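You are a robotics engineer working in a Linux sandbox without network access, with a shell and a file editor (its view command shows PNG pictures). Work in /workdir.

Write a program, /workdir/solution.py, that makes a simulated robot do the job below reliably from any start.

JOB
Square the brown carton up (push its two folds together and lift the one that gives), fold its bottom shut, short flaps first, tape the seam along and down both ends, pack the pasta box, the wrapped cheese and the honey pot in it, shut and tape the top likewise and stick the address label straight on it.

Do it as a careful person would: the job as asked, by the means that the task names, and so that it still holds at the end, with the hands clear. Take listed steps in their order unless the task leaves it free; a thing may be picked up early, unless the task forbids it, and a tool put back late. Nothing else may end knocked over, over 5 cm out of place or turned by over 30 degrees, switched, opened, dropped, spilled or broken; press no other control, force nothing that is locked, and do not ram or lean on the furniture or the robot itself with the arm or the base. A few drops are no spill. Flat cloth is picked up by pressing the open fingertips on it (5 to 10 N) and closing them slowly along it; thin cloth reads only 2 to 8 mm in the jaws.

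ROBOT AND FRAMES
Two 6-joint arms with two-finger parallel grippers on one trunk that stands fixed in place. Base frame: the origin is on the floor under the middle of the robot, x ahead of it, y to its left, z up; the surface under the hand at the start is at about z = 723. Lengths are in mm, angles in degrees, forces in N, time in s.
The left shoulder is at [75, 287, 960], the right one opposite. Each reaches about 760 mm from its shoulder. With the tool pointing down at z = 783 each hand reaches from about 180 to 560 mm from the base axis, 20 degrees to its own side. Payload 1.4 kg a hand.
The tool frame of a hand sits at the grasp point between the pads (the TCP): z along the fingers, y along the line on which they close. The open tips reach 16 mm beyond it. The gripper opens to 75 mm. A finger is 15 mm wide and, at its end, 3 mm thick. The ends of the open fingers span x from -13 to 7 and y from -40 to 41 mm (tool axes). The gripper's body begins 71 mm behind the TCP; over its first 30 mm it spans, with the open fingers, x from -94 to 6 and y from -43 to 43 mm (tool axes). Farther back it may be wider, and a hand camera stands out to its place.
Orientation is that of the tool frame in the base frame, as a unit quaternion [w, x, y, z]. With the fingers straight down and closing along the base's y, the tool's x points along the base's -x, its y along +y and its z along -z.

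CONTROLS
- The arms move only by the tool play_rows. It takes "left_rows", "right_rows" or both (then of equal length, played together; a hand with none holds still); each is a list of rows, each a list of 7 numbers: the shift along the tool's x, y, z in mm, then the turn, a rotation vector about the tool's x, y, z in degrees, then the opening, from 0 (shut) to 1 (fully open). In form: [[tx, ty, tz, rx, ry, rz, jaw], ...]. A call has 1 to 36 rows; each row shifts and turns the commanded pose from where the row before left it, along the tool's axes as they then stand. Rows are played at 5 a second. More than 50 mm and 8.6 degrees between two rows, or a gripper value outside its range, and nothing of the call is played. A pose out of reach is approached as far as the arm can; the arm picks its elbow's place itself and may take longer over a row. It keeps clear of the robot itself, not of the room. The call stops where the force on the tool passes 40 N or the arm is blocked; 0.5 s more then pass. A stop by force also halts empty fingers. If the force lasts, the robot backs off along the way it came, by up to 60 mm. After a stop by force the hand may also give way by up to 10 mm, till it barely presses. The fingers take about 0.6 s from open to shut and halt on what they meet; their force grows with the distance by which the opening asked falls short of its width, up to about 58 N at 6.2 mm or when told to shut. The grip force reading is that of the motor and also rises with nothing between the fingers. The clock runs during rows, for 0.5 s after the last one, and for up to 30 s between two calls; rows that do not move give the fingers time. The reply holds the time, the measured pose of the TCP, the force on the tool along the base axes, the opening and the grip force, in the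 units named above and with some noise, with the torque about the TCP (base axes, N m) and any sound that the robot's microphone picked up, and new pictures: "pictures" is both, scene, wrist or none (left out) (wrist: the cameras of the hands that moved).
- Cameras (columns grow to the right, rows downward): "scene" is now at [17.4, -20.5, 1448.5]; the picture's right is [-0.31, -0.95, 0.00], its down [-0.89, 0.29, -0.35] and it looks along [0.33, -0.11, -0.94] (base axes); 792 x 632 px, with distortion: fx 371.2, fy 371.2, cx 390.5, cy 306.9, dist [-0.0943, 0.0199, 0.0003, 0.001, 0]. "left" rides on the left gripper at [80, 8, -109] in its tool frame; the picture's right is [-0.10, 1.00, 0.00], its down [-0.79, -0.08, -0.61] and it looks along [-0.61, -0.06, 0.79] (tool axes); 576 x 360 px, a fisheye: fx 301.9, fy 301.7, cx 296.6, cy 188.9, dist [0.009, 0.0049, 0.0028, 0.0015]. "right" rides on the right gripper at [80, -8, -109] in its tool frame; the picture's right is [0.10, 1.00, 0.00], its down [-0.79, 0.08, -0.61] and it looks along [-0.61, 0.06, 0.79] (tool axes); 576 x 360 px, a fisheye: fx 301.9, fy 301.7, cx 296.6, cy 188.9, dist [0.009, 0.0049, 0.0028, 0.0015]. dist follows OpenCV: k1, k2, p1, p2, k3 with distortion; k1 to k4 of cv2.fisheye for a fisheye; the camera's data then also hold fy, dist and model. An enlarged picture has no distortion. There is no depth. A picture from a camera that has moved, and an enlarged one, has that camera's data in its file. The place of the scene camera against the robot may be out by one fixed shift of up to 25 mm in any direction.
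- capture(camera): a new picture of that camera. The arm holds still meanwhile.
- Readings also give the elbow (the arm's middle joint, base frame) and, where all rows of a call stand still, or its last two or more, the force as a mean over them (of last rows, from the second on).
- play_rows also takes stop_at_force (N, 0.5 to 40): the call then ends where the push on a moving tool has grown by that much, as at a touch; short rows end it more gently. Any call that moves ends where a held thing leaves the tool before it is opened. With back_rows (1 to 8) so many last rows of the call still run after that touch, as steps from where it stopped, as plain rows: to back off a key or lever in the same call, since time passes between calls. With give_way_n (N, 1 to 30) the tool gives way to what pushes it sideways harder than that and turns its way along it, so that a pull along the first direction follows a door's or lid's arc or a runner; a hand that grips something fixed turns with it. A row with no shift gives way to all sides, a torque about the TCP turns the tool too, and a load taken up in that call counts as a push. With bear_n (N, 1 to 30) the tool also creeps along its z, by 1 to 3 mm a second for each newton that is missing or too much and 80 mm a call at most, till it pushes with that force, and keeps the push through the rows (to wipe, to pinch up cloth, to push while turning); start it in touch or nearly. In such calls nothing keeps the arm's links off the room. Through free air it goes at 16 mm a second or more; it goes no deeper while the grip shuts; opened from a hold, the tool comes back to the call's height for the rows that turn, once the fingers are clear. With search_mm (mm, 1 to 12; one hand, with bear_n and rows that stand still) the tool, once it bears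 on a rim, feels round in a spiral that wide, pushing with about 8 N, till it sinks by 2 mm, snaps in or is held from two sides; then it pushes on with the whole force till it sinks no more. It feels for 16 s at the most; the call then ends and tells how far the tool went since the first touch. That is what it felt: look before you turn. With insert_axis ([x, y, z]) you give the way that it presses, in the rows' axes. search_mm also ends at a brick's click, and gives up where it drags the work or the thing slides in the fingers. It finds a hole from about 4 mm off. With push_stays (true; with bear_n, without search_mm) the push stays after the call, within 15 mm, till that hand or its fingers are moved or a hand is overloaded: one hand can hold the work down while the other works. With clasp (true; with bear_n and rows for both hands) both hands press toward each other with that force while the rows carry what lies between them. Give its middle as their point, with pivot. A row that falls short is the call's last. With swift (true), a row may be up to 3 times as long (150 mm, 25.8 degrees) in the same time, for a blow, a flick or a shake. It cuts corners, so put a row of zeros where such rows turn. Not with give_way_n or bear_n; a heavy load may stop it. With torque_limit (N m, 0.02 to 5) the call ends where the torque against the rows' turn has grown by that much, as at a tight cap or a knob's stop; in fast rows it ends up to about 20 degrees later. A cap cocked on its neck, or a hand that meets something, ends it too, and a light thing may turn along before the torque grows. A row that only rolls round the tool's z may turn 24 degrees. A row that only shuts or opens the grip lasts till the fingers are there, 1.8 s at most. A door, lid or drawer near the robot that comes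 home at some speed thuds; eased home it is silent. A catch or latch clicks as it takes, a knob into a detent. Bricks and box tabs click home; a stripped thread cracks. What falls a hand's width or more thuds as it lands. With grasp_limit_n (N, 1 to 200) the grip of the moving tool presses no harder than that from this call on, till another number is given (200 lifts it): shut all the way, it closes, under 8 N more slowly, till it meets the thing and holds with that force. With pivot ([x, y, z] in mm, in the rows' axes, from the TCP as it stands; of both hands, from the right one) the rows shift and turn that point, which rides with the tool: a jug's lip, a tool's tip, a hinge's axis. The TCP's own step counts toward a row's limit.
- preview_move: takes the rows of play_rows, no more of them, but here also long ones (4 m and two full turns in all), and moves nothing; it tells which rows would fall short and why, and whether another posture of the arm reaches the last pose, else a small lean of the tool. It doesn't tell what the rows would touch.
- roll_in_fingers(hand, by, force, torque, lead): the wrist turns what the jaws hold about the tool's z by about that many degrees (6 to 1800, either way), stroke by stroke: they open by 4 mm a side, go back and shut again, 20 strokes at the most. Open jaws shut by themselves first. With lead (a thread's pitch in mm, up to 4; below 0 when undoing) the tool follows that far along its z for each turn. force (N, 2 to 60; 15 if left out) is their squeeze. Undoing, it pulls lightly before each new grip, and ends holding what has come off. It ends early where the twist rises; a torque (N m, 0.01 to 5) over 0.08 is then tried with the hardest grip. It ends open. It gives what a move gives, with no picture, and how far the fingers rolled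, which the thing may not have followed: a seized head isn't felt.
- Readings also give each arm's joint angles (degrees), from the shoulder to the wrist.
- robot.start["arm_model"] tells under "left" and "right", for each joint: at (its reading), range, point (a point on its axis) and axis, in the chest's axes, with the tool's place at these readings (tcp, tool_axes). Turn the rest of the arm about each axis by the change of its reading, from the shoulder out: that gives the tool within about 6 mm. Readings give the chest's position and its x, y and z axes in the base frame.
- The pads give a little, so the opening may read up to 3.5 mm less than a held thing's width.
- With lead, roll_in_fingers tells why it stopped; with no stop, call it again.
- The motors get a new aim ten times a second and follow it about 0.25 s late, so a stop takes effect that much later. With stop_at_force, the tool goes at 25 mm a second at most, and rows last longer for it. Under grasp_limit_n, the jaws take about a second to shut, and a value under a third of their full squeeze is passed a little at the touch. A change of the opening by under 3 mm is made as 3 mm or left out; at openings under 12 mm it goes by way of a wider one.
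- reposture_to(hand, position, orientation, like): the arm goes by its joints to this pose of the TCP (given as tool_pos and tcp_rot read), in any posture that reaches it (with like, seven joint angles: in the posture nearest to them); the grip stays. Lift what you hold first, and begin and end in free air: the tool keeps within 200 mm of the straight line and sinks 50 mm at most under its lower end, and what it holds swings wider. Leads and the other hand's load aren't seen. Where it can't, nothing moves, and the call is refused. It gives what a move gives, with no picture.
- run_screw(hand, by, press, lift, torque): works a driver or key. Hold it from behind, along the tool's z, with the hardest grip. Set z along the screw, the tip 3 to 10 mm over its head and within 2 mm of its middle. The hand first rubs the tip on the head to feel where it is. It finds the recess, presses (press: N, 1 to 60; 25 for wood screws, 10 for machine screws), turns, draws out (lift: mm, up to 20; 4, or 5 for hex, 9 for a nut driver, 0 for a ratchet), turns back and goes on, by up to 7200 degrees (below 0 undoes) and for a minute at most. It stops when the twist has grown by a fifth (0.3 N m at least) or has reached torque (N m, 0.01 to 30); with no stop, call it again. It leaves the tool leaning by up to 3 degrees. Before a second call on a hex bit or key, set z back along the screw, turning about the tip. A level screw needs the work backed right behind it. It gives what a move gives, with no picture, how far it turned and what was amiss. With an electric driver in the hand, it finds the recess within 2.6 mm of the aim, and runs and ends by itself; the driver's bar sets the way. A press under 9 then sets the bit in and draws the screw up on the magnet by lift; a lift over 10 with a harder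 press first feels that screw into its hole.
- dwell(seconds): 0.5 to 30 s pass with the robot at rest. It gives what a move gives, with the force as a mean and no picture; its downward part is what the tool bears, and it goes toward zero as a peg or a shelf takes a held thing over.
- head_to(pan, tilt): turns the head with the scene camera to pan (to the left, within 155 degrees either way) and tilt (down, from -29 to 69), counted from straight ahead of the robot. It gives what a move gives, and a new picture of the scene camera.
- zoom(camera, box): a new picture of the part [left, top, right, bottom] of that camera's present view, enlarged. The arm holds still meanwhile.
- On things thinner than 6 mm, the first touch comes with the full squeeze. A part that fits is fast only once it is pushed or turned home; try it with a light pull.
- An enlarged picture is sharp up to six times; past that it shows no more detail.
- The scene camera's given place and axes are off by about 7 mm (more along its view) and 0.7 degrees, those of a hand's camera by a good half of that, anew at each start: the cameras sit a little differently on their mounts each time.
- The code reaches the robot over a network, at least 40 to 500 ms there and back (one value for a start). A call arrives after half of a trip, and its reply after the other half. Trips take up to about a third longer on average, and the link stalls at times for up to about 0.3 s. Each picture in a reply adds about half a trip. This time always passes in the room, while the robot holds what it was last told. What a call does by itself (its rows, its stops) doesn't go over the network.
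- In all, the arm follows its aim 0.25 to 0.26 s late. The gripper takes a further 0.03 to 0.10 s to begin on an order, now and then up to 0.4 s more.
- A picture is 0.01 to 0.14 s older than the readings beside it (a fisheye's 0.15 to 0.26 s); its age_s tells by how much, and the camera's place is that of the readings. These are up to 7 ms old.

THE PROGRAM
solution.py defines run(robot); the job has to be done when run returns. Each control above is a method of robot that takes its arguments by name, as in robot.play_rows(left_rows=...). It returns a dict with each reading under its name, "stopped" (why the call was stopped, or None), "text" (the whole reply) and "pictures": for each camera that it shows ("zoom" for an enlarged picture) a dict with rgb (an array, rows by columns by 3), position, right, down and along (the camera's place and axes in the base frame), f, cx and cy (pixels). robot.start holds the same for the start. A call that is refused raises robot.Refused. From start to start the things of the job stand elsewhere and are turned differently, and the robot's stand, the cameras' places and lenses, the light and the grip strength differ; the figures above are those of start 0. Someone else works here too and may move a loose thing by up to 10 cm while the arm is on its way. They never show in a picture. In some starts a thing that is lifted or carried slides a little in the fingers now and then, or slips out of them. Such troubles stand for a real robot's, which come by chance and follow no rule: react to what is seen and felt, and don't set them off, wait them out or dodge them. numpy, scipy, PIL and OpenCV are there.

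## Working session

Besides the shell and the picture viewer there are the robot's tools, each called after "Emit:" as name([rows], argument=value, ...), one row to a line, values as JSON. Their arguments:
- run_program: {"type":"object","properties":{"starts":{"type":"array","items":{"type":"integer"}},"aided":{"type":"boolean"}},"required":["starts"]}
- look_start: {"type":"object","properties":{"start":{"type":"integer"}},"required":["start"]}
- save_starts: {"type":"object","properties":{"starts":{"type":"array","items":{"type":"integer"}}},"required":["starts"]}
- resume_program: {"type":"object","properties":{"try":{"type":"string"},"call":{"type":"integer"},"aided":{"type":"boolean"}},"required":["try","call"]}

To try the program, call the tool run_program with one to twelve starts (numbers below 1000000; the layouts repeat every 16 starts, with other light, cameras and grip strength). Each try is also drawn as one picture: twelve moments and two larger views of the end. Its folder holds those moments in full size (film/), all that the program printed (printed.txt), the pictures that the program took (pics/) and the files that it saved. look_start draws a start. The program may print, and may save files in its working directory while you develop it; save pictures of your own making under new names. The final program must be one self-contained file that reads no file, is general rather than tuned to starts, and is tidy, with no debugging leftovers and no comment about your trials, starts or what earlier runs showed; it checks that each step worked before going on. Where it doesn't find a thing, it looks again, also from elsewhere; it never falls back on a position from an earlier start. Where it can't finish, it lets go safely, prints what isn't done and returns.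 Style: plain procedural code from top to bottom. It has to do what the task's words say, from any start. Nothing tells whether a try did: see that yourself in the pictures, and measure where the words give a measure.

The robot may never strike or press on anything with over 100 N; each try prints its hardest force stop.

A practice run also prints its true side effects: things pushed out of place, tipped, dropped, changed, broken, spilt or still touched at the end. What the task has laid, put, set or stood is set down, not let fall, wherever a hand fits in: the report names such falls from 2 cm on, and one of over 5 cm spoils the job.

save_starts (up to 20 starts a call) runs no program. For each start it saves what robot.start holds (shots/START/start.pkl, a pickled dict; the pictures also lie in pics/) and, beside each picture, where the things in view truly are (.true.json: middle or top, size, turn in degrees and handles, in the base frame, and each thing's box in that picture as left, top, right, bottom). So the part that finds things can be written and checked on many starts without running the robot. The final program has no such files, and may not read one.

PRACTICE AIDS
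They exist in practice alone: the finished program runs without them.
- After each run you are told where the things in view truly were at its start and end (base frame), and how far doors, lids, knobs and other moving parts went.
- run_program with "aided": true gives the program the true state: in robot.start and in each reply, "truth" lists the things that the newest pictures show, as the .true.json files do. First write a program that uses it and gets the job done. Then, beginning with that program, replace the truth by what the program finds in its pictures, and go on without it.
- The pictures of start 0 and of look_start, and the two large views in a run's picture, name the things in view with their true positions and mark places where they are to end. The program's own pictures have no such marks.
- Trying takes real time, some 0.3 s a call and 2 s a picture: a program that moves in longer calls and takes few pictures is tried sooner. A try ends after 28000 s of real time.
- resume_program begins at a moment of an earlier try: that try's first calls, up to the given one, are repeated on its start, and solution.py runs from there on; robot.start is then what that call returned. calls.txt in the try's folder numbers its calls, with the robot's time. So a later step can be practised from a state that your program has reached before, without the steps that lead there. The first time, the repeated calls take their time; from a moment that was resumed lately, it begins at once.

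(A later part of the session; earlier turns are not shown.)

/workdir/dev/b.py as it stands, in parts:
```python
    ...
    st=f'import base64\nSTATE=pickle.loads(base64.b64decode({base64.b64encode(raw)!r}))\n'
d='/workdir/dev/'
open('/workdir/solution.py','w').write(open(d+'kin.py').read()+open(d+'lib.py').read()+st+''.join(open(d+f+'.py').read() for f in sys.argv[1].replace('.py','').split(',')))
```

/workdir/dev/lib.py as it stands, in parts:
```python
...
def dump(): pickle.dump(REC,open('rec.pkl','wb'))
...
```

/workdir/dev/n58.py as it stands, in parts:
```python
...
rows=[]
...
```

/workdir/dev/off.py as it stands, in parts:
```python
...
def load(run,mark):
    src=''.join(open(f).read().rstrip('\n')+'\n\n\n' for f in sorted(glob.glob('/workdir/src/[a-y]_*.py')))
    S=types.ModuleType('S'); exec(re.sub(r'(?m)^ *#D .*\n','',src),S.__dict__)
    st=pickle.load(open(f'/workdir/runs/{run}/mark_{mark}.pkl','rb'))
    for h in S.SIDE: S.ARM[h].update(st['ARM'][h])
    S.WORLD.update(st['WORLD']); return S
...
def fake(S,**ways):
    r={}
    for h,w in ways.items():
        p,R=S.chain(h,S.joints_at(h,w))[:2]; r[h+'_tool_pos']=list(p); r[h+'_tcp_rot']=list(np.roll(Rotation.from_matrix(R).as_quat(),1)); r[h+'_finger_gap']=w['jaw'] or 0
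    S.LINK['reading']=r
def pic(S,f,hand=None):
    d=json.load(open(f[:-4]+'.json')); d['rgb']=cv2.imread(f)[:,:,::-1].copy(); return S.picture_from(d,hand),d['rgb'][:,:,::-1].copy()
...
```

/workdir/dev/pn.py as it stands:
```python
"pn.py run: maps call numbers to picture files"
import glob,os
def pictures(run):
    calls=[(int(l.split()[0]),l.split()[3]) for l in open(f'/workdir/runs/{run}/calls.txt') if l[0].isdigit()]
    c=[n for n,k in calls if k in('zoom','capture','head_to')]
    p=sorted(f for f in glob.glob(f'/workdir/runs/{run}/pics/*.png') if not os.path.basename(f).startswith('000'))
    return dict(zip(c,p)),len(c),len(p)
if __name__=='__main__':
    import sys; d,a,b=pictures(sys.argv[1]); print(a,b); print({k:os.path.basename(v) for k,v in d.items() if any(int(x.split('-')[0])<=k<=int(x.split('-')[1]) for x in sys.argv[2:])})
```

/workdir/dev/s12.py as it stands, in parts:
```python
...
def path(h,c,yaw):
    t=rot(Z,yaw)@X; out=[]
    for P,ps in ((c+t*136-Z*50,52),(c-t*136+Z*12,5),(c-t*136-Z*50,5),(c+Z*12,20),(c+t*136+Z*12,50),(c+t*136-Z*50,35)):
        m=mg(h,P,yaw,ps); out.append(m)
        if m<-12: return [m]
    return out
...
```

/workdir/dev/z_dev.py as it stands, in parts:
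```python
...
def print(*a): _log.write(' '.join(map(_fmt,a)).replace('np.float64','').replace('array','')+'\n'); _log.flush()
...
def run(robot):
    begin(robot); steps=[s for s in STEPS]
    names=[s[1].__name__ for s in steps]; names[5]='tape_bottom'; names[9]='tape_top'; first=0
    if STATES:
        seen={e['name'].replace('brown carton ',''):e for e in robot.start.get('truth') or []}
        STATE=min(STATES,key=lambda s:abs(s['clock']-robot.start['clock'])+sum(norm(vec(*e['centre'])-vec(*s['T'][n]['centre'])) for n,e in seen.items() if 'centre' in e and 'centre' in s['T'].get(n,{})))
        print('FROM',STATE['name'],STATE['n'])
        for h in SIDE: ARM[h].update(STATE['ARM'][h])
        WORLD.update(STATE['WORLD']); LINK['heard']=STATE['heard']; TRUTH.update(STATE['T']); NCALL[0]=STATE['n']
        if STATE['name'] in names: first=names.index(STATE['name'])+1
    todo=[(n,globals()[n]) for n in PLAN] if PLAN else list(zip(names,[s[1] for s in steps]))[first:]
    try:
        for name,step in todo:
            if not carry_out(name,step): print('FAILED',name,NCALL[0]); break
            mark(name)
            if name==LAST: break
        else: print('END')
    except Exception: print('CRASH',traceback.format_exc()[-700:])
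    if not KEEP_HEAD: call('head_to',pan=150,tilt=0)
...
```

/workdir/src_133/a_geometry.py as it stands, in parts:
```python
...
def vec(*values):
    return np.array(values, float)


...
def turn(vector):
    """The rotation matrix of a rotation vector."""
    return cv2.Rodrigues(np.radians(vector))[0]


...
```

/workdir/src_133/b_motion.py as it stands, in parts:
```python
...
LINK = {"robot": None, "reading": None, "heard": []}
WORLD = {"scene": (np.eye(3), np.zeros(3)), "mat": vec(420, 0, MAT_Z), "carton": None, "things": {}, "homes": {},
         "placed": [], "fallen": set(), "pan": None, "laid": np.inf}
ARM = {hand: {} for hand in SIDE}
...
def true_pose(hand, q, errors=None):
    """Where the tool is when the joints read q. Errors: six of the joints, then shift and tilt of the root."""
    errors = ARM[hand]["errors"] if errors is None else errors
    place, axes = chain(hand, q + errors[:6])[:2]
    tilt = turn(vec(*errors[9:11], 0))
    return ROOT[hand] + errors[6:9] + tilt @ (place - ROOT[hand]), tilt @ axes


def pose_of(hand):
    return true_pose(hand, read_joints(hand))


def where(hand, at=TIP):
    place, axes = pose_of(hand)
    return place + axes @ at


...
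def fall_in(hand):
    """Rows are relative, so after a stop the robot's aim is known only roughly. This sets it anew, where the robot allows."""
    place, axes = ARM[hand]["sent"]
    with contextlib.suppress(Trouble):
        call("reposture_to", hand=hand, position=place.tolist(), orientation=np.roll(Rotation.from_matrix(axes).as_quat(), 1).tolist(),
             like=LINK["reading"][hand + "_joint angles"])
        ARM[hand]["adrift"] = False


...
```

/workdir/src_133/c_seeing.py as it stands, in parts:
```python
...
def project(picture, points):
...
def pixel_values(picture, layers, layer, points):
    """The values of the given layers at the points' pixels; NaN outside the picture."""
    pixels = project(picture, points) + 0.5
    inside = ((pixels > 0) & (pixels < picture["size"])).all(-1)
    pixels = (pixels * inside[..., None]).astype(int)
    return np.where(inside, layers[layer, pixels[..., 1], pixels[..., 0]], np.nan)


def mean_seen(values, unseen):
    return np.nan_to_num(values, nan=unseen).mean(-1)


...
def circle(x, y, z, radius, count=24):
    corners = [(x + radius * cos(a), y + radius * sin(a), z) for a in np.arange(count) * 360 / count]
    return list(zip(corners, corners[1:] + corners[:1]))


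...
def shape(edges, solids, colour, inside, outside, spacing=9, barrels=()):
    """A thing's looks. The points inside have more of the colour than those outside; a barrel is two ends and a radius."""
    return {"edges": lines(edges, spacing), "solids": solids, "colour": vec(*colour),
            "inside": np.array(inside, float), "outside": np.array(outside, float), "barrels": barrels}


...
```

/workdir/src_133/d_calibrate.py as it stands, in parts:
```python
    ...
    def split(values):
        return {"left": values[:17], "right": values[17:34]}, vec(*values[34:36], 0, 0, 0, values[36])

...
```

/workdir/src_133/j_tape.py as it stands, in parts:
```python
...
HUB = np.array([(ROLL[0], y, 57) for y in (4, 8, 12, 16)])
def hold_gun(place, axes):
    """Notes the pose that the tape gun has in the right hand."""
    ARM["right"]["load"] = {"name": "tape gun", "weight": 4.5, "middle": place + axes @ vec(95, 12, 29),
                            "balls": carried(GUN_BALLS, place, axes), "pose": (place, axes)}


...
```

View /workdir/pics/m.png

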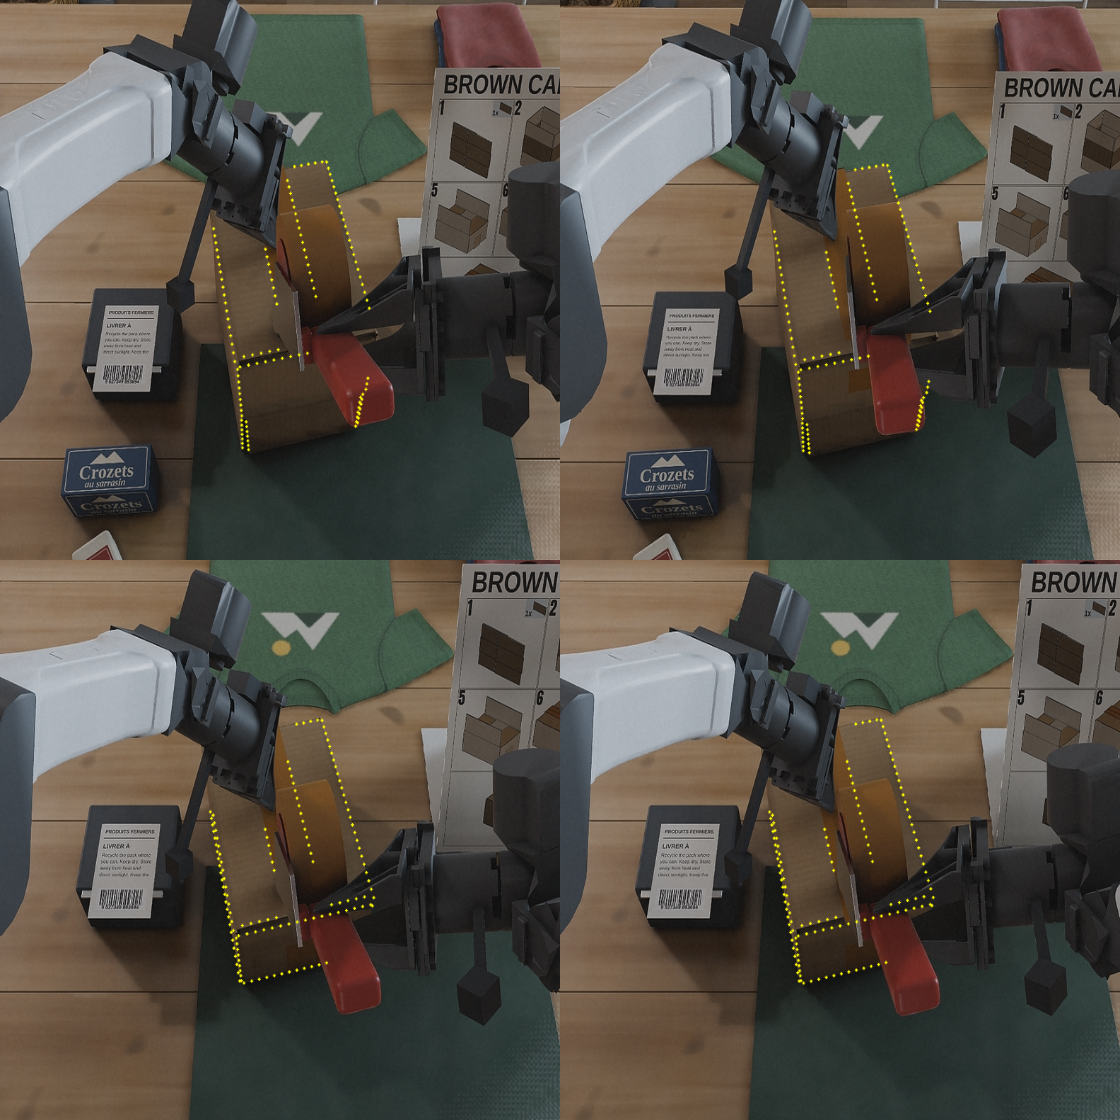

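```bash
cd /workdir; python3 dev/pn.py 134_start224 190-216 520-545; cat > /tmp/t3.py <<'E'
import sys; sys.path.insert(0,'/workdir/dev')
from off import *
from pn import pictures
P=pictures('134_start224')[0]
mount=pickle.load(open(glob.glob('/workdir/runs/136_start224/d*liftedhon.pkl')[0],'rb'))['picture']['mount']
ims=[]
S=load('136_start224','tape_bottom'); S.hold_gun(*S.WORLD['grasp']['pose']); print(S.WORLD['grasp']['tilt'])
for n in (200,202,212,251,297,299,304,316,528,530,539,568,606,608,613,625):
    f=P[n]; d=json.load(open(f[:-4]+'.json')); A=np.column_stack([d['right'],d['down'],d['along']]); R=A@mount[1].T; p=np.array(d['position'])-R@mount[0]
    fake(S,left=S.ARM['left']['aim'],right=S.ARM['right']['aim'])
    S.LINK['reading'].update(right_tool_pos=list(p),right_tcp_rot=list(np.roll(Rotation.from_matrix(R).as_quat(),1)),right_finger_gap=22)
    picture,im=pic(S,f,'right'); (place,axes),(origin,own)=S.pose_of('right'),S.WORLD['grasp']['pose']
    tilts=np.arange(-7,21.5,0.25)
    points=np.array([place+(origin+S.HUB@own.T)@(axes@S.turn(S.Y*t)).T for t in tilts])
    red,light=(np.convolve(S.mean_seen(S.pixel_values(picture,(picture['light']@c)[None],0,points),0),np.hanning(13)/6,'same') for c in (S.vec(1,-2,1),np.ones(3)/3))
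    band=(red-np.maximum(np.roll(red,13),np.roll(red,-13))+0.3*np.minimum(light-np.roll(light,-22),0.6))[20:-30]
    print(n,tilts[20+band.argmax()],'%.2f'%band.max())
    im=cv2.resize(im[170:350,220:380],None,fx=1.6,fy=1.6,interpolation=cv2.INTER_CUBIC)
    for u,v in S.project(picture,points[20+band.argmax()]): cv2.circle(im,(int((u-220)*1.6),int((v-170)*1.6)),1,(0,255,255),-1)
    cv2.putText(im,str(n),(2,14),0,0.5,(0,255,255)); ims.append(im)
cv2.imwrite('/workdir/pics/m.png',np.vstack([np.hstack(ims[k:k+4]) for k in (0,4,8,12)]))
E
python3 /tmp/t3.py
```

```text
144 144
{192: '227_zoom.png', 193: '228_zoom.png', 194: '229_zoom.png', 196: '231_right.png', 200: '235_right.png', 202: '238_right.png', 204: '240_zoom.png', 208: '244_zoom.png', 212: '249_right.png', 520: '572_zoom.png', 521: '573_zoom.png', 523: '575_right.png', 528: '580_right.png', 530: '582_right.png', 532: '584_zoom.png', 536: '589_zoom.png', 539: '592_right.png'}
2
200 8.25 0.05
202 9.0 0.08
212 8.5 0.12
251 9.0 0.13
297 9.0 0.06
299 9.5 0.08
304 9.75 0.15
316 9.75 0.08
528 8.5 0.06
530 9.25 0.08
539 5.5 0.09
568 9.75 0.12
606 6.25 0.07
608 6.25 0.08
613 0.75 0.13
625 5.75 0.15
```

View /workdir/pics/m.png

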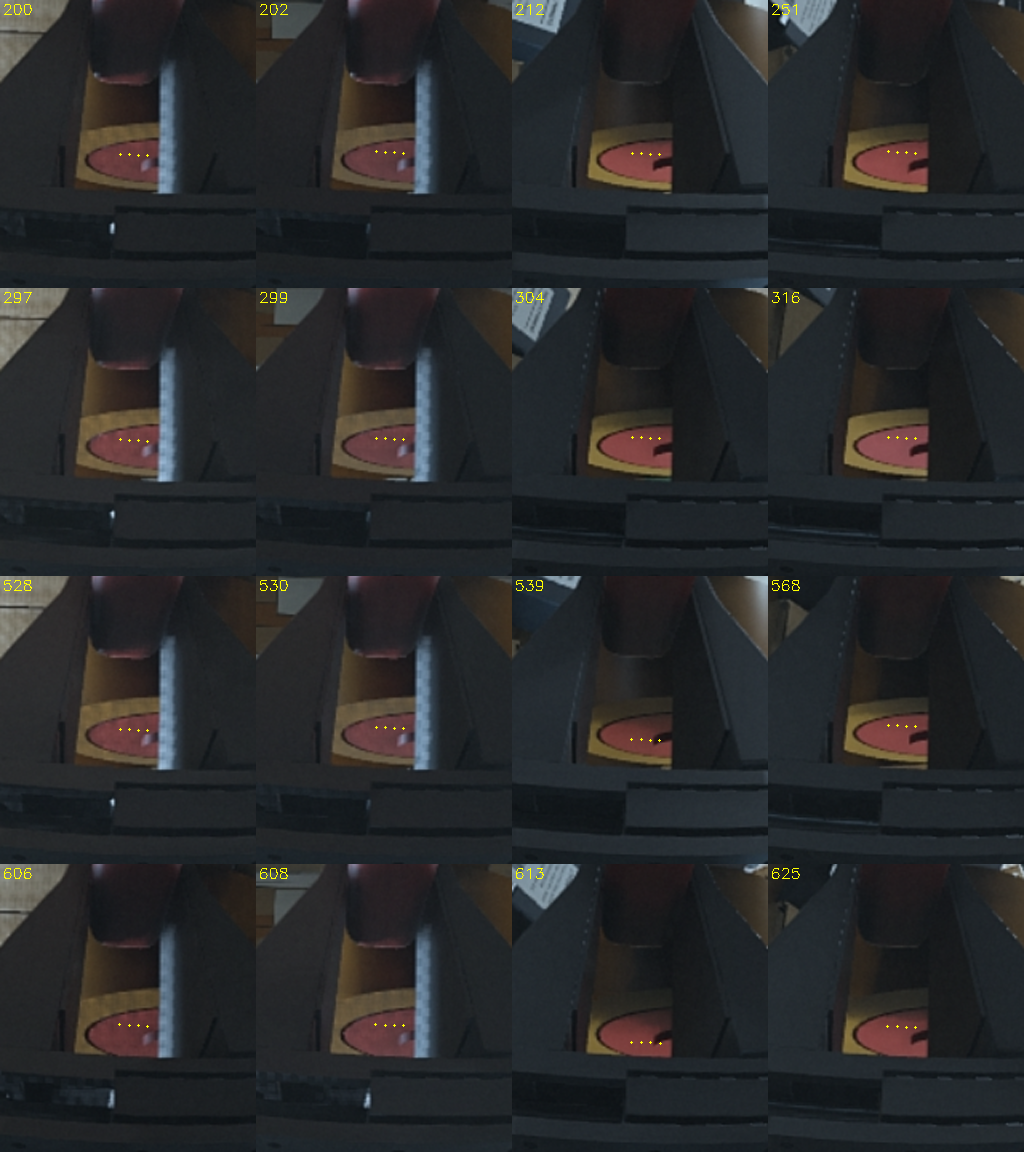

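```bash
cd /workdir; df -h . | tail -1; for r in $(ls -d runs/1[0-3]* | sed 's/_.*//' | sort -u); do n=$(cat ${r}_*/log.txt 2>/dev/null | grep -c inhand); p=$(ls ${r}_*/pics 2>/dev/null | grep -c right.png); echo -n "${r#runs/}:$n/$p "; done; echo; ls dev; grep -H inhand runs/1[0-3]*/log.txt | awk '$3+0>8 || $3+0<-3' | cut -c1-150 | tail -40
```

```text
/dev/vda        252G  5.0G   77G   7% /
100:0/0 101:32/0 102:132/0 103:0/0 104:150/0 105:0/0 106:0/0 107:167/0 108:0/0 109:92/0 110:0/0 111:0/0 113:23/0 114:0/0 115:0/0 116:96/0 117:0/0 118:0/0 119:0/0 120:0/0 121:17/0 122:33/0 123:0/0 124:24/0 125:0/0 126:0/0 127:0/0 128:0/0 129:0/0 130:0/0 131:4/0 132:4/0 133:0/290 134:0/297 135:0/1 136:16/56 137:0/1 
b.py
cal.pkl
cl.py
ed.py
ends.py
fitk.py
fold.py
gunlib.py
hubs.pkl
k1.py
keep_dev.py
kin.py
lib.py
lint.py
m.py
mat.pkl
mk.py
mock.py
n1.py
n10.py
n11.py
n12.py
n120.py
n13.py
n130.py
n131.py
n132.py
n133.py
n14.py
n15.py
n16.py
n17.py
n18.py
n19.py
n2.py
n20.py
n21.py
n22.py
n3.py
n30.py
n31.py
n32.py
n33.py
n4.py
n40.py
n41.py
n42.py
n43.py
n44.py
n45.py
n46.py
n47.py
n48.py
n49.py
n5.py
n50.py
n51.py
n52.py
n53.py
n54.py
n55.py
n56.py
n57.py
n58.py
n6.py
n60.py
n61.py
n62.py
n7.py
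n70.py
n71.py
n8.py
n80.py
n81.py
n82.py
n83.py
n84.py
n85.py
n9.py
n90.py
n91.py
n92.py
n93.py
n94.py
new.py
off.py
pk.py
pn.py
probe.py
prof.pkl
rp.py
s1.py
s10.py
s11.py
s12.py
s13.py
s14.py
s15.py
s16.py
s17.py
s18.py
s19.py
s2.py
s20.py
s21.py
s22.py
s23.py
s24.py
s25.py
s26.py
s3.py
s4.py
s5.py
s6.py
s7.py
s8.py
s9.py
scenes.pkl
seq.py
su.py
sum.py
t1.py
t10.py
t11.py
t12.py
t13.py
t14.py
t15.py
t16.py
t17.py
t18.py
t19.py
t2.py
t20.py
t21.py
t22.py
t23.py
t24.py
t25.py
t26.py
t27.py
t28.py
t28b.py
t29.py
t3.py
t30.py
t31.py
t32.py
t33.py
t34.py
t35.py
t36.py
t37.py
t38.py
t39.py
t4.py
t40.py
t41.py
t42.py
t43.py
t44.py
t45.py
t5.py
t6.py
t7.py
t8.py
t9.py
v1.py
v2.py
v3.py
v4.py
vis.py
walls.pkl
x1.py
x10.py
x11.py
x12.py
x13.py
x2.py
x3.py
x4.py
x5.py
x6.py
x7.py
x8.py
x9.py
xp.py
z_dev.py
runs/102_start12/log.txt:  inhand 9.5 0.02 21.3 ('true', ([50.3, -0.4, -6.7]), ([-69.7,  18. ,  62.1]))
runs/102_start12/log.txt:  inhand -9.0 0.06 21.3 ('true', ([44.3, -0.9, -4.6]), ([-68.9,  16.6,  63. ]))
runs/102_start27/log.txt:  inhand 9.3 0.20 21.8 ('true', ([ 33.5,   3.1, -20.7]), ([-81.5,  18.5,  45.9]))
runs/102_start27/log.txt:  inhand 9.8 0.26 21.8 ('true', ([ 33.3,   2.9, -21.1]), ([-80.6,  19.8,  46.2]))
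runs/102_start27/log.txt:  inhand 9.8 0.25 21.8 ('true', ([ 34.3,   3. , -21.9]), ([-80.7,  19.3,  45.7]))
runs/102_start27/log.txt:  inhand 10.0 0.24 21.8 ('true', ([ 35.4,   3.1, -22.2]), ([-80.2,  19.4,  46.5]))
runs/102_start27/log.txt:  inhand 9.5 0.25 21.8 ('true', ([ 33.8,   2.9, -21.8]), ([-80.7,  19.4,  46.1]))
runs/102_start27/log.txt:  inhand 9.8 0.26 21.8 ('true', ([ 34.1,   3.3, -22.1]), ([-80.3,  19.8,  46.4]))
runs/102_start27/log.txt:  inhand 11.3 0.32 21.8 ('true', ([ 31.9,   2.9, -24.2]), ([-76.9,  19.4,  51.5]))
runs/102_start27/log.txt:  inhand 12.0 0.35 21.8 ('true', ([ 33.9,   2.8, -23.8]), ([-77.1,  19.7,  52. ]))
runs/102_start27/log.txt:  inhand 9.3 0.25 21.8 ('true', ([ 34.2,   3.4, -21.1]), ([-81.1,  19. ,  46.5]))
runs/102_start27/log.txt:  inhand 9.5 0.25 21.8 ('true', ([ 34.2,   3.4, -22. ]), ([-81. ,  19.5,  47. ]))
runs/102_start27/log.txt:  inhand 10.3 0.32 21.8 ('true', ([ 32.5,   2.8, -23.5]), ([-79.4,  19.6,  49.6]))
runs/102_start27/log.txt:  inhand 9.5 0.24 21.8 ('true', ([ 33.9,   2.5, -21.6]), ([-80.5,  19.9,  46.2]))
runs/102_start27/log.txt:  inhand 9.8 0.25 21.8 ('true', ([ 33. ,   2.8, -20.8]), ([-80.3,  19.7,  45.4]))
runs/102_start27/log.txt:  inhand 9.5 0.24 21.8 ('true', ([ 32.7,   3.8, -21.3]), ([-80.3,  18.6,  46.1]))
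runs/102_start27/log.txt:  inhand 10.8 0.22 21.8 ('true', ([ 35.5,   2.5, -20.4]), ([-81.4,  19.5,  45.8]))
runs/102_start27/log.txt:  inhand 9.8 0.24 21.8 ('true', ([ 34. ,   2. , -20.7]), ([-80.5,  20.9,  46.8]))
runs/102_start27/log.txt:  inhand 9.5 0.26 21.8 ('true', ([ 34.8,   2.4, -22.1]), ([-80.7,  19.8,  46. ]))
runs/104_start32/log.txt:  inhand -6.0 0.15 21.4 ('true', ([ 44.3,   0.6, -34. ]), ([-38.4,  17.6,  85.5]))
runs/104_start32/log.txt:  inhand 36.0 0.39 21.4 ('true', ([50.8,  0.9, -7.4]), ([-66.8,  10.7,  67.1]))
runs/104_start44/log.txt:  inhand 27.5 0.11 21.2 ('true', ([55.6,  5.8, -5.6]), ([-76.8,  17.5,  52.6]))
runs/104_start49/log.txt:  inhand 18.8 0.30 21.7 ('true', ([ 39. ,   3. , -26.9]), ([-81.2,  16.3,  47.3]))
runs/104_start49/log.txt:  inhand 19.3 0.31 21.7 ('true', ([ 37.4,   3.7, -25.9]), ([-80.5,  16.5,  46.4]))
runs/104_start49/log.txt:  inhand 19.8 0.34 21.7 ('true', ([ 37.8,   1.7, -26.2]), ([-80.7,  17.2,  46.2]))
runs/104_start49/log.txt:  inhand 19.3 0.30 21.7 ('true', ([ 38.1,   3.5, -26. ]), ([-80.9,  17.1,  47.4]))
runs/104_start49/log.txt:  inhand 19.5 0.31 21.7 ('true', ([ 39.9,   2.9, -26.4]), ([-81.1,  16.8,  47.6]))
runs/104_start49/log.txt:  inhand -4.7 0.14 21.7 ('true', ([33. , -4.4, -5.8]), ([-86.5,  14.4,  36.4]))
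runs/104_start49/log.txt:  inhand 20.0 0.30 21.7 ('true', ([ 37.7,   1.9, -23.9]), ([-80.5,  17.7,  46.3]))
runs/104_start49/log.txt:  inhand -6.0 0.09 21.7 ('true', ([30.7, -4.1, -2.5]), ([-87.7,  15.2,  32.8]))
runs/109_start76/log.txt:  inhand 9.5 0.20 21.7 ('true', ([ 27.3,   1.3, -23.3]), ([-72.5,  16.5,  58.7]))
runs/109_start76/log.txt:  inhand 10.0 0.14 21.7 ('true', ([ 27.2,   3.3, -27.9]), ([-71.4,  19.5,  59.1]))
runs/113_start0/log.txt:  inhand 11.0 0.06 21.8 ('true', ([ 41.3,  -0.2, -19.6]), ([-86.3,  18.4,  35. ]))
runs/121_start144/log.txt:  inhand 13.8 0.05 21.9 ('true', ([ 42.1,  -0. , -19.8]), ([-86.3,  17.1,  35.7]))
runs/121_start32/log.txt:  inhand 11.3 0.09 21.8 ('true', ([ 38.5,  -0.6, -12.3]), ([-87.7,  14.1,  33.3]))
runs/122_start128/log.txt:  inhand 11.8 0.04 21.8 ('true', ([ 44.5,   1.5, -20.5]), ([-86.6,  18.3,  34.4]))
runs/122_start32/log.txt:  inhand 11.0 0.12 21.8 ('true', ([ 38.1,  -0.7, -16.8]), ([-87.7,  15.4,  34.3]))
```

```bash
cd /workdir; python3 - <<'E'
import pickle,glob
for f in ('dev/hubs.pkl','dev/prof.pkl'):
    d=pickle.load(open(f,'rb')); print(f,type(d),len(d)); e=d[0] if isinstance(d,list) else next(iter(d.items()))
    print([ (k,getattr(v,'shape',type(v).__name__)) for k,v in (e.items() if isinstance(e,dict) else enumerate(e))])
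print(len(glob.glob('runs/*/s*_inhand.jpg')))
E
grep -l hubs.pkl dev/*.py; grep -l prof.pkl dev/*.py; for r in 101 102 104 107 109 113 116 121 122 124; do echo -n "$r:$(ls runs/${r}_*/s*inhand.jpg 2>/dev/null | wc -l) "; done; echo; grep -h inhand runs/1{07,09,13,16,21,22,24,31,32}_*/log.txt | awk '{print $3}' | sort -n | awk '{a[int($1*20)]++} END{for(k in a) printf "%.2f:%d ", k/20, a[k]}'
```

```text
dev/hubs.pkl <class 'list'> 164
[(0, 'str'), (1, 'str'), (2, 'list')]
dev/prof.pkl <class 'list'> 164
[(0, 'str'), (1, 'list'), (2, (240, 3))]
852
dev/n42.py
dev/n43.py
dev/n43.py
dev/n44.py
101:32 102:132 104:150 107:167 109:92 113:23 116:96 121:17 122:33 124:24 
0.00:8 0.05:24 0.10:18 0.15:14 0.20:54 0.25:50 0.30:66 0.35:66 0.40:47 0.45:33 0.50:27 0.55:21 0.60:16 0.65:9 0.70:7 
```

```bash
cd /workdir; cat > dev/h1.py <<'E'
import sys; sys.path.insert(0,'/workdir/dev')
from off import *
S=load('136_start205','tape_bottom'); origin,own=S.WORLD['grasp']['pose']
ref=pickle.load(open(glob.glob('/workdir/runs/136_start205/d*liftedhon.pkl')[0],'rb'))['picture']
place,axes=S.true_pose('right',ref['joints'])
tilts=np.arange(-20,55,0.25)
PX=np.array([S.project(ref,place+(origin+S.HUB@own.T)@(axes@S.turn(S.Y*t)).T) for t in tilts])
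print(PX[[40,80,120,160,200]].mean(1))
out=[]
for log in sorted(glob.glob('/workdir/runs/1*/log.txt')):
    d=log[:-8]; fs=sorted(glob.glob(d+'/s*_inhand.jpg'),key=lambda f:int(f.split('/s')[-1].split('_')[0])); rows=[]; new=True
    for l in open(log):
        if l.startswith('  saw tape gu'): new=True
        if l.startswith('  inhand'):
            v=[float(x) for x in re.findall(r'-?\d+\.\d*',l)]; rows.append((new,v)); new=False
    if len(rows)!=len(fs): continue
    for f,(new,v) in zip(fs,rows):
        im=cv2.imread(f); b,g,r=[im[...,k].astype(int) for k in range(3)]
        m=((g-b>95)&(g>170)&(abs(r-g)<45)); m[:,:250]=0; m[:,350:]=0; m[:120]=0
        if not 3<=m.sum()<60: out.append((f,new,v,None)); continue
        ys,xs=np.nonzero(m); c=np.array([xs.mean(),ys.mean()]); k=np.abs(tilts-v[0]).argmin()
        im=cv2.inpaint(im,cv2.dilate(m.astype(np.uint8),np.ones((5,5))),2,cv2.INPAINT_TELEA)
        light=np.log(255*(im[:,:,::-1]/255.)**1.25+12).astype(np.float32)
        px=PX+[c[0]-PX[k].mean(0)[0],0]
        prof=cv2.remap(light,px.astype(np.float32),None,cv2.INTER_LINEAR,borderMode=cv2.BORDER_REPLICATE).mean(1)
        out.append((f,new,v,prof,c[1]-PX[k].mean(0)[1]))
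pickle.dump((tilts,out),open('/workdir/dev/h1.pkl','wb')); print(len(out),sum(o[3] is None for o in out))
good=[o for o in out if o[3] is not None]
im=np.array([np.clip(np.exp(o[3])-12,0,255) for o in good]).transpose(1,0,2)[::-1,:,::-1]
im=(255*(im/255)**0.7).astype(np.uint8); n=(im.shape[1]+1)//2; im=np.pad(im,((0,0),(0,2*n-im.shape[1]),(0,0)))
cv2.imwrite('/workdir/pics/m.png',cv2.resize(np.vstack([im[:,:n],im[:,n:]]),None,fx=3.5,fy=1.3,interpolation=cv2.INTER_NEAREST))
E
python3 dev/h1.py
```

```text
[[299.4 286.9]
 [299.5 266.9]
 [299.9 246.5]
 [300.6 225.9]
 [301.7 205.1]]
790 0
```

View /workdir/pics/m.png

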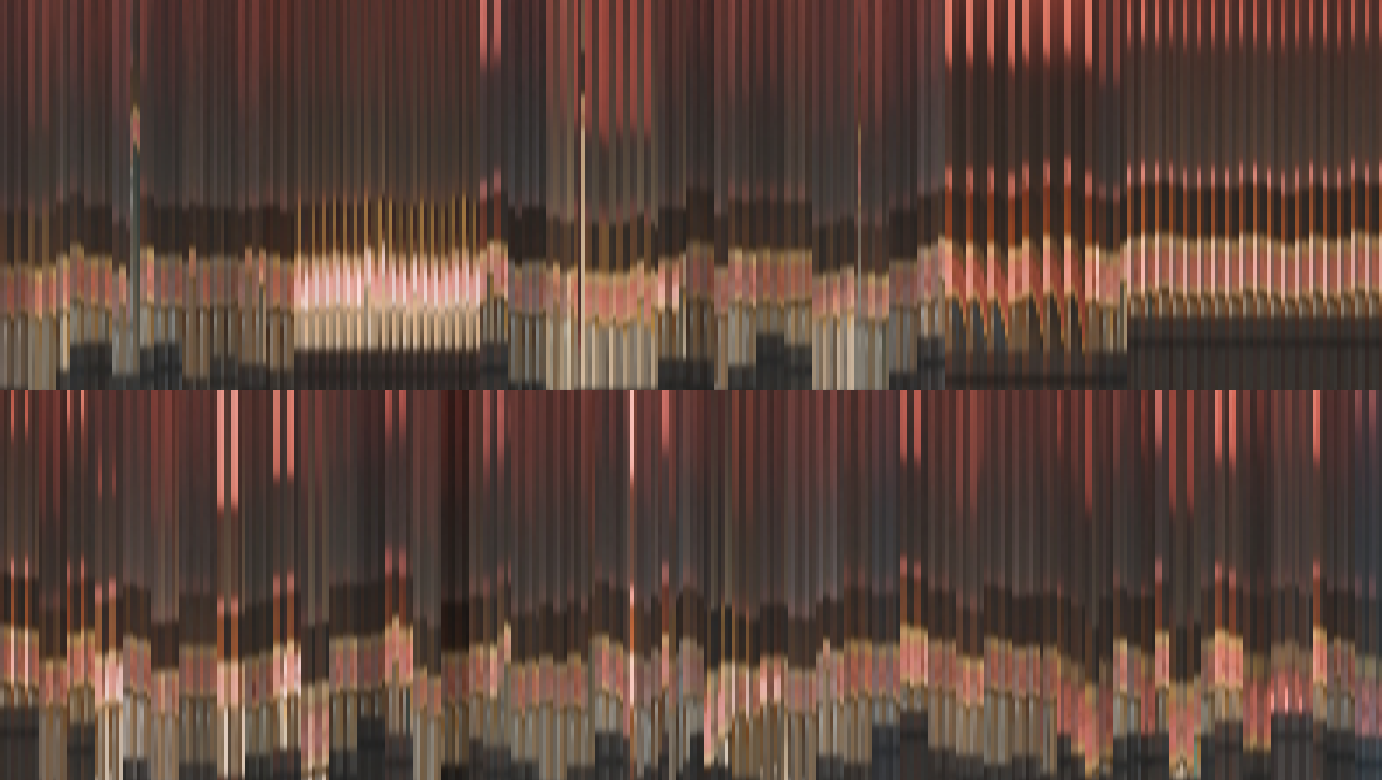

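```bash
cd /workdir; cat > dev/h2.py <<'E'
import pickle,numpy as np
tilts,D=pickle.load(open('/workdir/dev/h1.pkl','rb'))
def sm(x,w): h=np.hanning(w); return np.convolve(x,h/h.sum(),'same')
def A(p,ws=(13,)):
    r,l=p@[1,-2,1],p.mean(1); B=[]
    for w in ws:
        red,light=sm(r,w),sm(l,13)
        B.append(red-np.maximum(np.roll(red,w),np.roll(red,-w))+0.3*np.minimum(light-np.roll(light,-w-9),0.6))
    return np.max(B,0)
def Aw(w): return lambda p:A(p,w)
def C(k,m,a,cap=0.6,capr=9):
    def f(p):
        red,light=sm(p@[1,-2,1],9),sm(p.mean(1),9)
        return np.minimum(np.roll(red,k)-np.roll(red,-k),capr)+a*np.minimum(np.roll(light,k)-np.roll(light,-m),cap)
    return f
def ev(name,f,thr,off=0,show=False):
    E=[];S=[]
    for fn,new,v,p,dv in D:
        b=f(p); ang=np.degrees(np.arctan2(v[8],-v[6])) if len(v)>8 else None
        if new:
            c=(tilts>v[0]-7+off-dv/2)&(tilts<v[0]+7+off-dv/2) if v[1]>0.15 else (tilts>-6+off-dv/2)&(tilts<10+off-dv/2)
            i=np.where(c,b,-9).argmax(); t0,a0,g0=tilts[i],ang,v[2]; S.append(b[i]); s0=b[i]; continue
        c=(tilts>t0-4)&(tilts<t0+(36 if v[2]<g0-0.25 else 12)); i=np.where(c,b,-9).argmax(); S.append(b[i])
        true=ang-a0 if ang is not None and a0 is not None else np.nan
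        E.append((tilts[i]-t0,true,b[i],s0))
        if show and (abs(tilts[i]-t0-(0 if np.isnan(true) else true))>3 or true>4): print('   ',fn[14:-11],'%.1f true %.1f score %.2f ref %.2f gap %.1f'%(*E[-1],v[2]-g0))
    E=np.array(E); ok=E[:,2]>thr; t=np.nan_to_num(E[:,1]); e=np.abs(E[:,0]-t)
    print(name,'n',len(E),'unsure',(~ok).sum(),'ref unsure',(E[:,3]<=thr).sum(),'err>2.5:',(e[ok]>2.5).sum(),'>4:',(e[ok]>4).sum(),'rms %.2f'%np.sqrt(np.mean(np.minimum(e[ok],4)**2)),'scores',np.percentile(S,[1,5,25,50]).round(2))
if __name__=='__main__':
    ev('A',A,0.1)
    for w in ((19,),(25,),(13,19,25),(17,27),(21,31)): ev(f'A{w}',Aw(w),0.1)
    for k,m,a in ((6,16,0.3),(6,20,0.6),(8,20,0.3),(8,20,0.6),(8,20,1),(10,22,0.6),(6,20,0)): ev(f'C{k,m,a}',C(k,m,a),0.2,4)
E
python3 dev/h2.py
```

```text
A n 582 unsure 38 ref unsure 10 err>2.5: 22 >4: 14 rms 0.98 scores [0.04 0.09 0.23 0.31]
A(19,) n 582 unsure 23 ref unsure 0 err>2.5: 17 >4: 11 rms 0.91 scores [0.04 0.14 0.37 0.47]
A(25,) n 582 unsure 22 ref unsure 0 err>2.5: 12 >4: 7 rms 0.95 scores [0.03 0.22 0.37 0.46]
A(13, 19, 25) n 582 unsure 21 ref unsure 0 err>2.5: 12 >4: 6 rms 0.88 scores [0.05 0.26 0.39 0.49]
A(17, 27) n 582 unsure 20 ref unsure 0 err>2.5: 13 >4: 9 rms 0.96 scores [0.05 0.27 0.39 0.49]
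A(21, 31) n 582 unsure 22 ref unsure 0 err>2.5: 16 >4: 8 rms 0.89 scores [0.04 0.27 0.4  0.49]
C(6, 16, 0.3) n 582 unsure 27 ref unsure 0 err>2.5: 6 >4: 5 rms 0.81 scores [0.06 0.29 0.39 0.5 ]
C(6, 20, 0.6) n 582 unsure 25 ref unsure 0 err>2.5: 8 >4: 7 rms 0.87 scores [0.08 0.47 0.58 0.68]
C(8, 20, 0.3) n 582 unsure 27 ref unsure 0 err>2.5: 7 >4: 5 rms 0.85 scores [0.06 0.31 0.43 0.55]
C(8, 20, 0.6) n 582 unsure 25 ref unsure 0 err>2.5: 9 >4: 7 rms 0.87 scores [0.08 0.48 0.61 0.72]
C(8, 20, 1) n 582 unsure 22 ref unsure 0 err>2.5: 11 >4: 7 rms 0.89 scores [0.1  0.71 0.85 0.96]
C(10, 22, 0.6) n 582 unsure 25 ref unsure 0 err>2.5: 9 >4: 7 rms 0.88 scores [0.08 0.48 0.62 0.74]
C(6, 20, 0) n 582 unsure 108 ref unsure 91 err>2.5: 5 >4: 4 rms 0.82 scores [0.05 0.12 0.23 0.34]
```

```bash
cd /workdir; python3 - <<'E'
import sys; sys.path.insert(0,'dev')
from h2 import *
ev('C',C(6,16,0.3),0.2,4,True)
E
```

```text
    102_start12/s541 32.0 true 12.2 score 0.56 ref 0.41 gap -0.5
    102_start12/s552 34.0 true 14.2 score 0.85 ref 0.41 gap -0.5
    102_start12/s570 33.0 true 12.9 score 0.87 ref 0.41 gap -0.5
    102_start15/s201 3.8 true 4.3 score 0.44 ref 0.31 gap 0.0
    102_start15/s248 4.2 true 4.2 score 0.43 ref 0.31 gap 0.0
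    102_start2/s203 3.8 true 5.1 score 0.41 ref 0.44 gap 0.0
    102_start2/s249 3.8 true 5.5 score 0.37 ref 0.44 gap 0.0
    102_start27/s757 3.0 true 4.1 score 0.31 ref 0.52 gap 0.0
    102_start3/s203 2.8 true 4.7 score 0.63 ref 0.61 gap 0.0
    102_start3/s250 3.0 true 4.6 score 0.55 ref 0.61 gap 0.0
    104_start32/s462 -3.0 true 35.5 score 0.07 ref 0.75 gap -0.4
    104_start32/s474 33.5 true 14.8 score 0.30 ref 0.75 gap -0.4
    104_start44/s191 28.0 true 4.4 score 0.47 ref 0.49 gap -0.8
    104_start49/s250 1.0 true -4.5 score 0.10 ref 0.41 gap 0.0
    104_start49/s356 -2.5 true -6.0 score 0.10 ref 0.38 gap 0.0
    104_start49/s429 1.5 true -2.1 score 0.07 ref 0.47 gap 0.0
    104_start49/s443 1.0 true -4.0 score 0.09 ref 0.47 gap 0.0
    104_start49/s459 0.0 true -6.1 score 0.09 ref 0.47 gap 0.0
    104_start49/s896 -0.5 true -4.0 score 0.07 ref 0.38 gap 0.0
    104_start49/s992 6.8 true -4.6 score 0.10 ref 0.45 gap 0.0
    104_start49/s1006 -1.5 true -7.6 score 0.09 ref 0.45 gap 0.0
    104_start49/s1093 3.0 true -5.2 score 0.03 ref 0.47 gap 0.0
    104_start49/s1107 -3.8 true -9.4 score 0.04 ref 0.47 gap 0.0
    109_start76/s543 4.2 true 9.0 score 0.10 ref 0.43 gap 0.0
    109_start76/s591 4.0 true 9.7 score 0.15 ref 0.43 gap 0.0
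    113_start5/s160 2.5 true 5.2 score 0.23 ref 0.43 gap 0.0
    116_start117/s206 3.0 true 4.3 score 0.43 ref 0.44 gap 0.0
    116_start117/s254 3.0 true 4.3 score 0.42 ref 0.44 gap 0.0
    122_start32/s333 2.5 true 4.1 score 0.53 ref 0.84 gap 0.0
    122_start32/s379 2.2 true 4.3 score 0.64 ref 0.84 gap 0.0
C n 582 unsure 27 ref unsure 0 err>2.5: 6 >4: 5 rms 0.81 scores [0.06 0.29 0.39 0.5 ]
```

```bash
cd /workdir; python3 - <<'E'
import sys; sys.path.insert(0,'dev')
from h2 import *
f=C(6,16,0.3); R=[];P=[];W=[]
for fn,new,v,p,dv in D:
    b=f(p); ang=np.degrees(np.arctan2(v[8],-v[6])) if len(v)>8 else np.nan
    m=tilts+dv/2.05
    if new:
        i=np.where((m>-4)&(m<20),b,-9).argmax(); t0,a0,g0,old=tilts[i],ang,v[2],v[0]; R.append((m[i],b[i],int(fn.split('/')[3][:3]))); W.append(np.where((m>-4)&(m<20)&(abs(m-m[i])>3.5),b,-9).max()-b[i]); continue
    i=np.where((tilts>t0-4)&(tilts<t0+12),b,-9).argmax()
    if b[i]>0.2 and v[2]>g0-0.25 and ang==ang and a0==a0: P.append((tilts[i]-t0,ang-a0,v[0]-old))
R=np.array(R); P=np.array(P)
print(np.percentile(R[R[:,2]>=107,0],[0,2,25,50,75,98,100]), R[:,1].min(), np.percentile(W,[50,90,99,100]))
for lo,hi in ((-9,-1),(-1,0),(0,1),(1,2),(2,3),(3,9)):
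    k=(P[:,0]>lo)&(P[:,0]<=hi); print(lo,hi,k.sum(),P[k].mean(0).round(2),P[k].std(0).round(2))
E
```

```text
[ 2.64208382  3.07287956  4.09709211  4.57565341  5.35872041  8.13242197
 18.53668312] 0.2778811302566911 [-0.29151034 -0.16896968 -0.04039668 -0.00418719]
-9 -1 36 [-1.69 -1.92 -7.47] [0.9  2.26 9.75]
-1 0 312 [-0.25 -0.14 -0.13] [0.26 0.6  3.47]
0 1 179 [ 0.42  0.17 -0.03] [0.23 0.58 3.6 ]
1 2 25 [1.53 1.41 1.4 ] [0.25 1.3  2.1 ]
2 3 14 [2.66 4.03 4.76] [0.29 0.6  1.88]
3 9 5 [4.05 4.55 4.2 ] [0.4  0.67 0.99]
```

```bash
cd /workdir; grep -H -E 'Trouble' runs/1{17,18,23,33,34}_*/printed.txt | sed 's/runs\///; s/\/printed.txt:Trouble while//' | cut -c1-130 | uniq -c | head -50; grep -H -E 'held thing left' runs/1[0-3]*/log.txt | sed 's/runs\///; s/\/log.txt: *TEXT//' | cut -c1-70 | awk '{print $1,$2}' | tr '\n' ';' | cut -c1-1500
```

```text
      1 117_start128 packing it: the left hand has lost its hold.
      1 117_start135 taping its top: the right hand has lost its hold.
      1 118_start134 packing it: the left hand has lost its hold.
      3 118_start144 packing it: the left hand has lost its hold.
      1 118_start145 taping its top: the right hand has lost its hold.
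      1 123_start167 folding its top shut: the near flap does not stay down.
      1 123_start167 taping its top: the right hand has lost its hold.
      1 123_start173 taping its top: stopped in row 11 (left hand): the force on the tool passed its limit at 42 N (the readings are from 
      1 123_start173 taping its top: stopped in row 4 (left hand): the force on the tool passed its limit at 44 N (the readings are from a
      1 123_start173 taping its top: the left arm finds no way.
      1 123_start173 taping its top: the right hand has lost its hold.
      1 123_start173 taping its top: the left arm finds no way.
      5 123_start176 folding its top shut: the near flap does not stay down.
      1 123_start192 taping its bottom: stopped in row 14 (left hand): the force on the tool passed its limit at 44 N (the readings are fr
      1 123_start192 taping its bottom: stopped in row 3 (left hand): the force on the tool passed its limit at 42 N (the readings are fro
      1 123_start192 taping its bottom: stopped in row 5 (left hand): the force on the tool passed its limit at 42 N (the readings are fro
      1 123_start192 taping its bottom: stopped in row 4 (left hand): the force on the tool passed its limit at 42 N (the readings are fro
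      1 123_start192 taping its bottom: the right arm finds no way.
      1 134_start181 packing it: the left hand has lost its hold.
      5 134_start205 packing it: the fingers find no room at the pasta box.
101_start6 325;101_start7 323;102_start12 578;102_start27 717;104_start32 758;104_start32 924;104_start38 274;109_start67 478;113_start2 161;113_start5 109;113_start8 80;116_start117 395;119_start128 117;119_start128 141;119_start128 163;119_start144 155;119_start144 186;119_start144 207;119_start144 240;119_start160 139;119_start160 159;119_start160 180;119_start32 113;119_start32 134;121_start128 175;122_start7 439;124_start176 444;135_start205/log.txt:stopped in;
```

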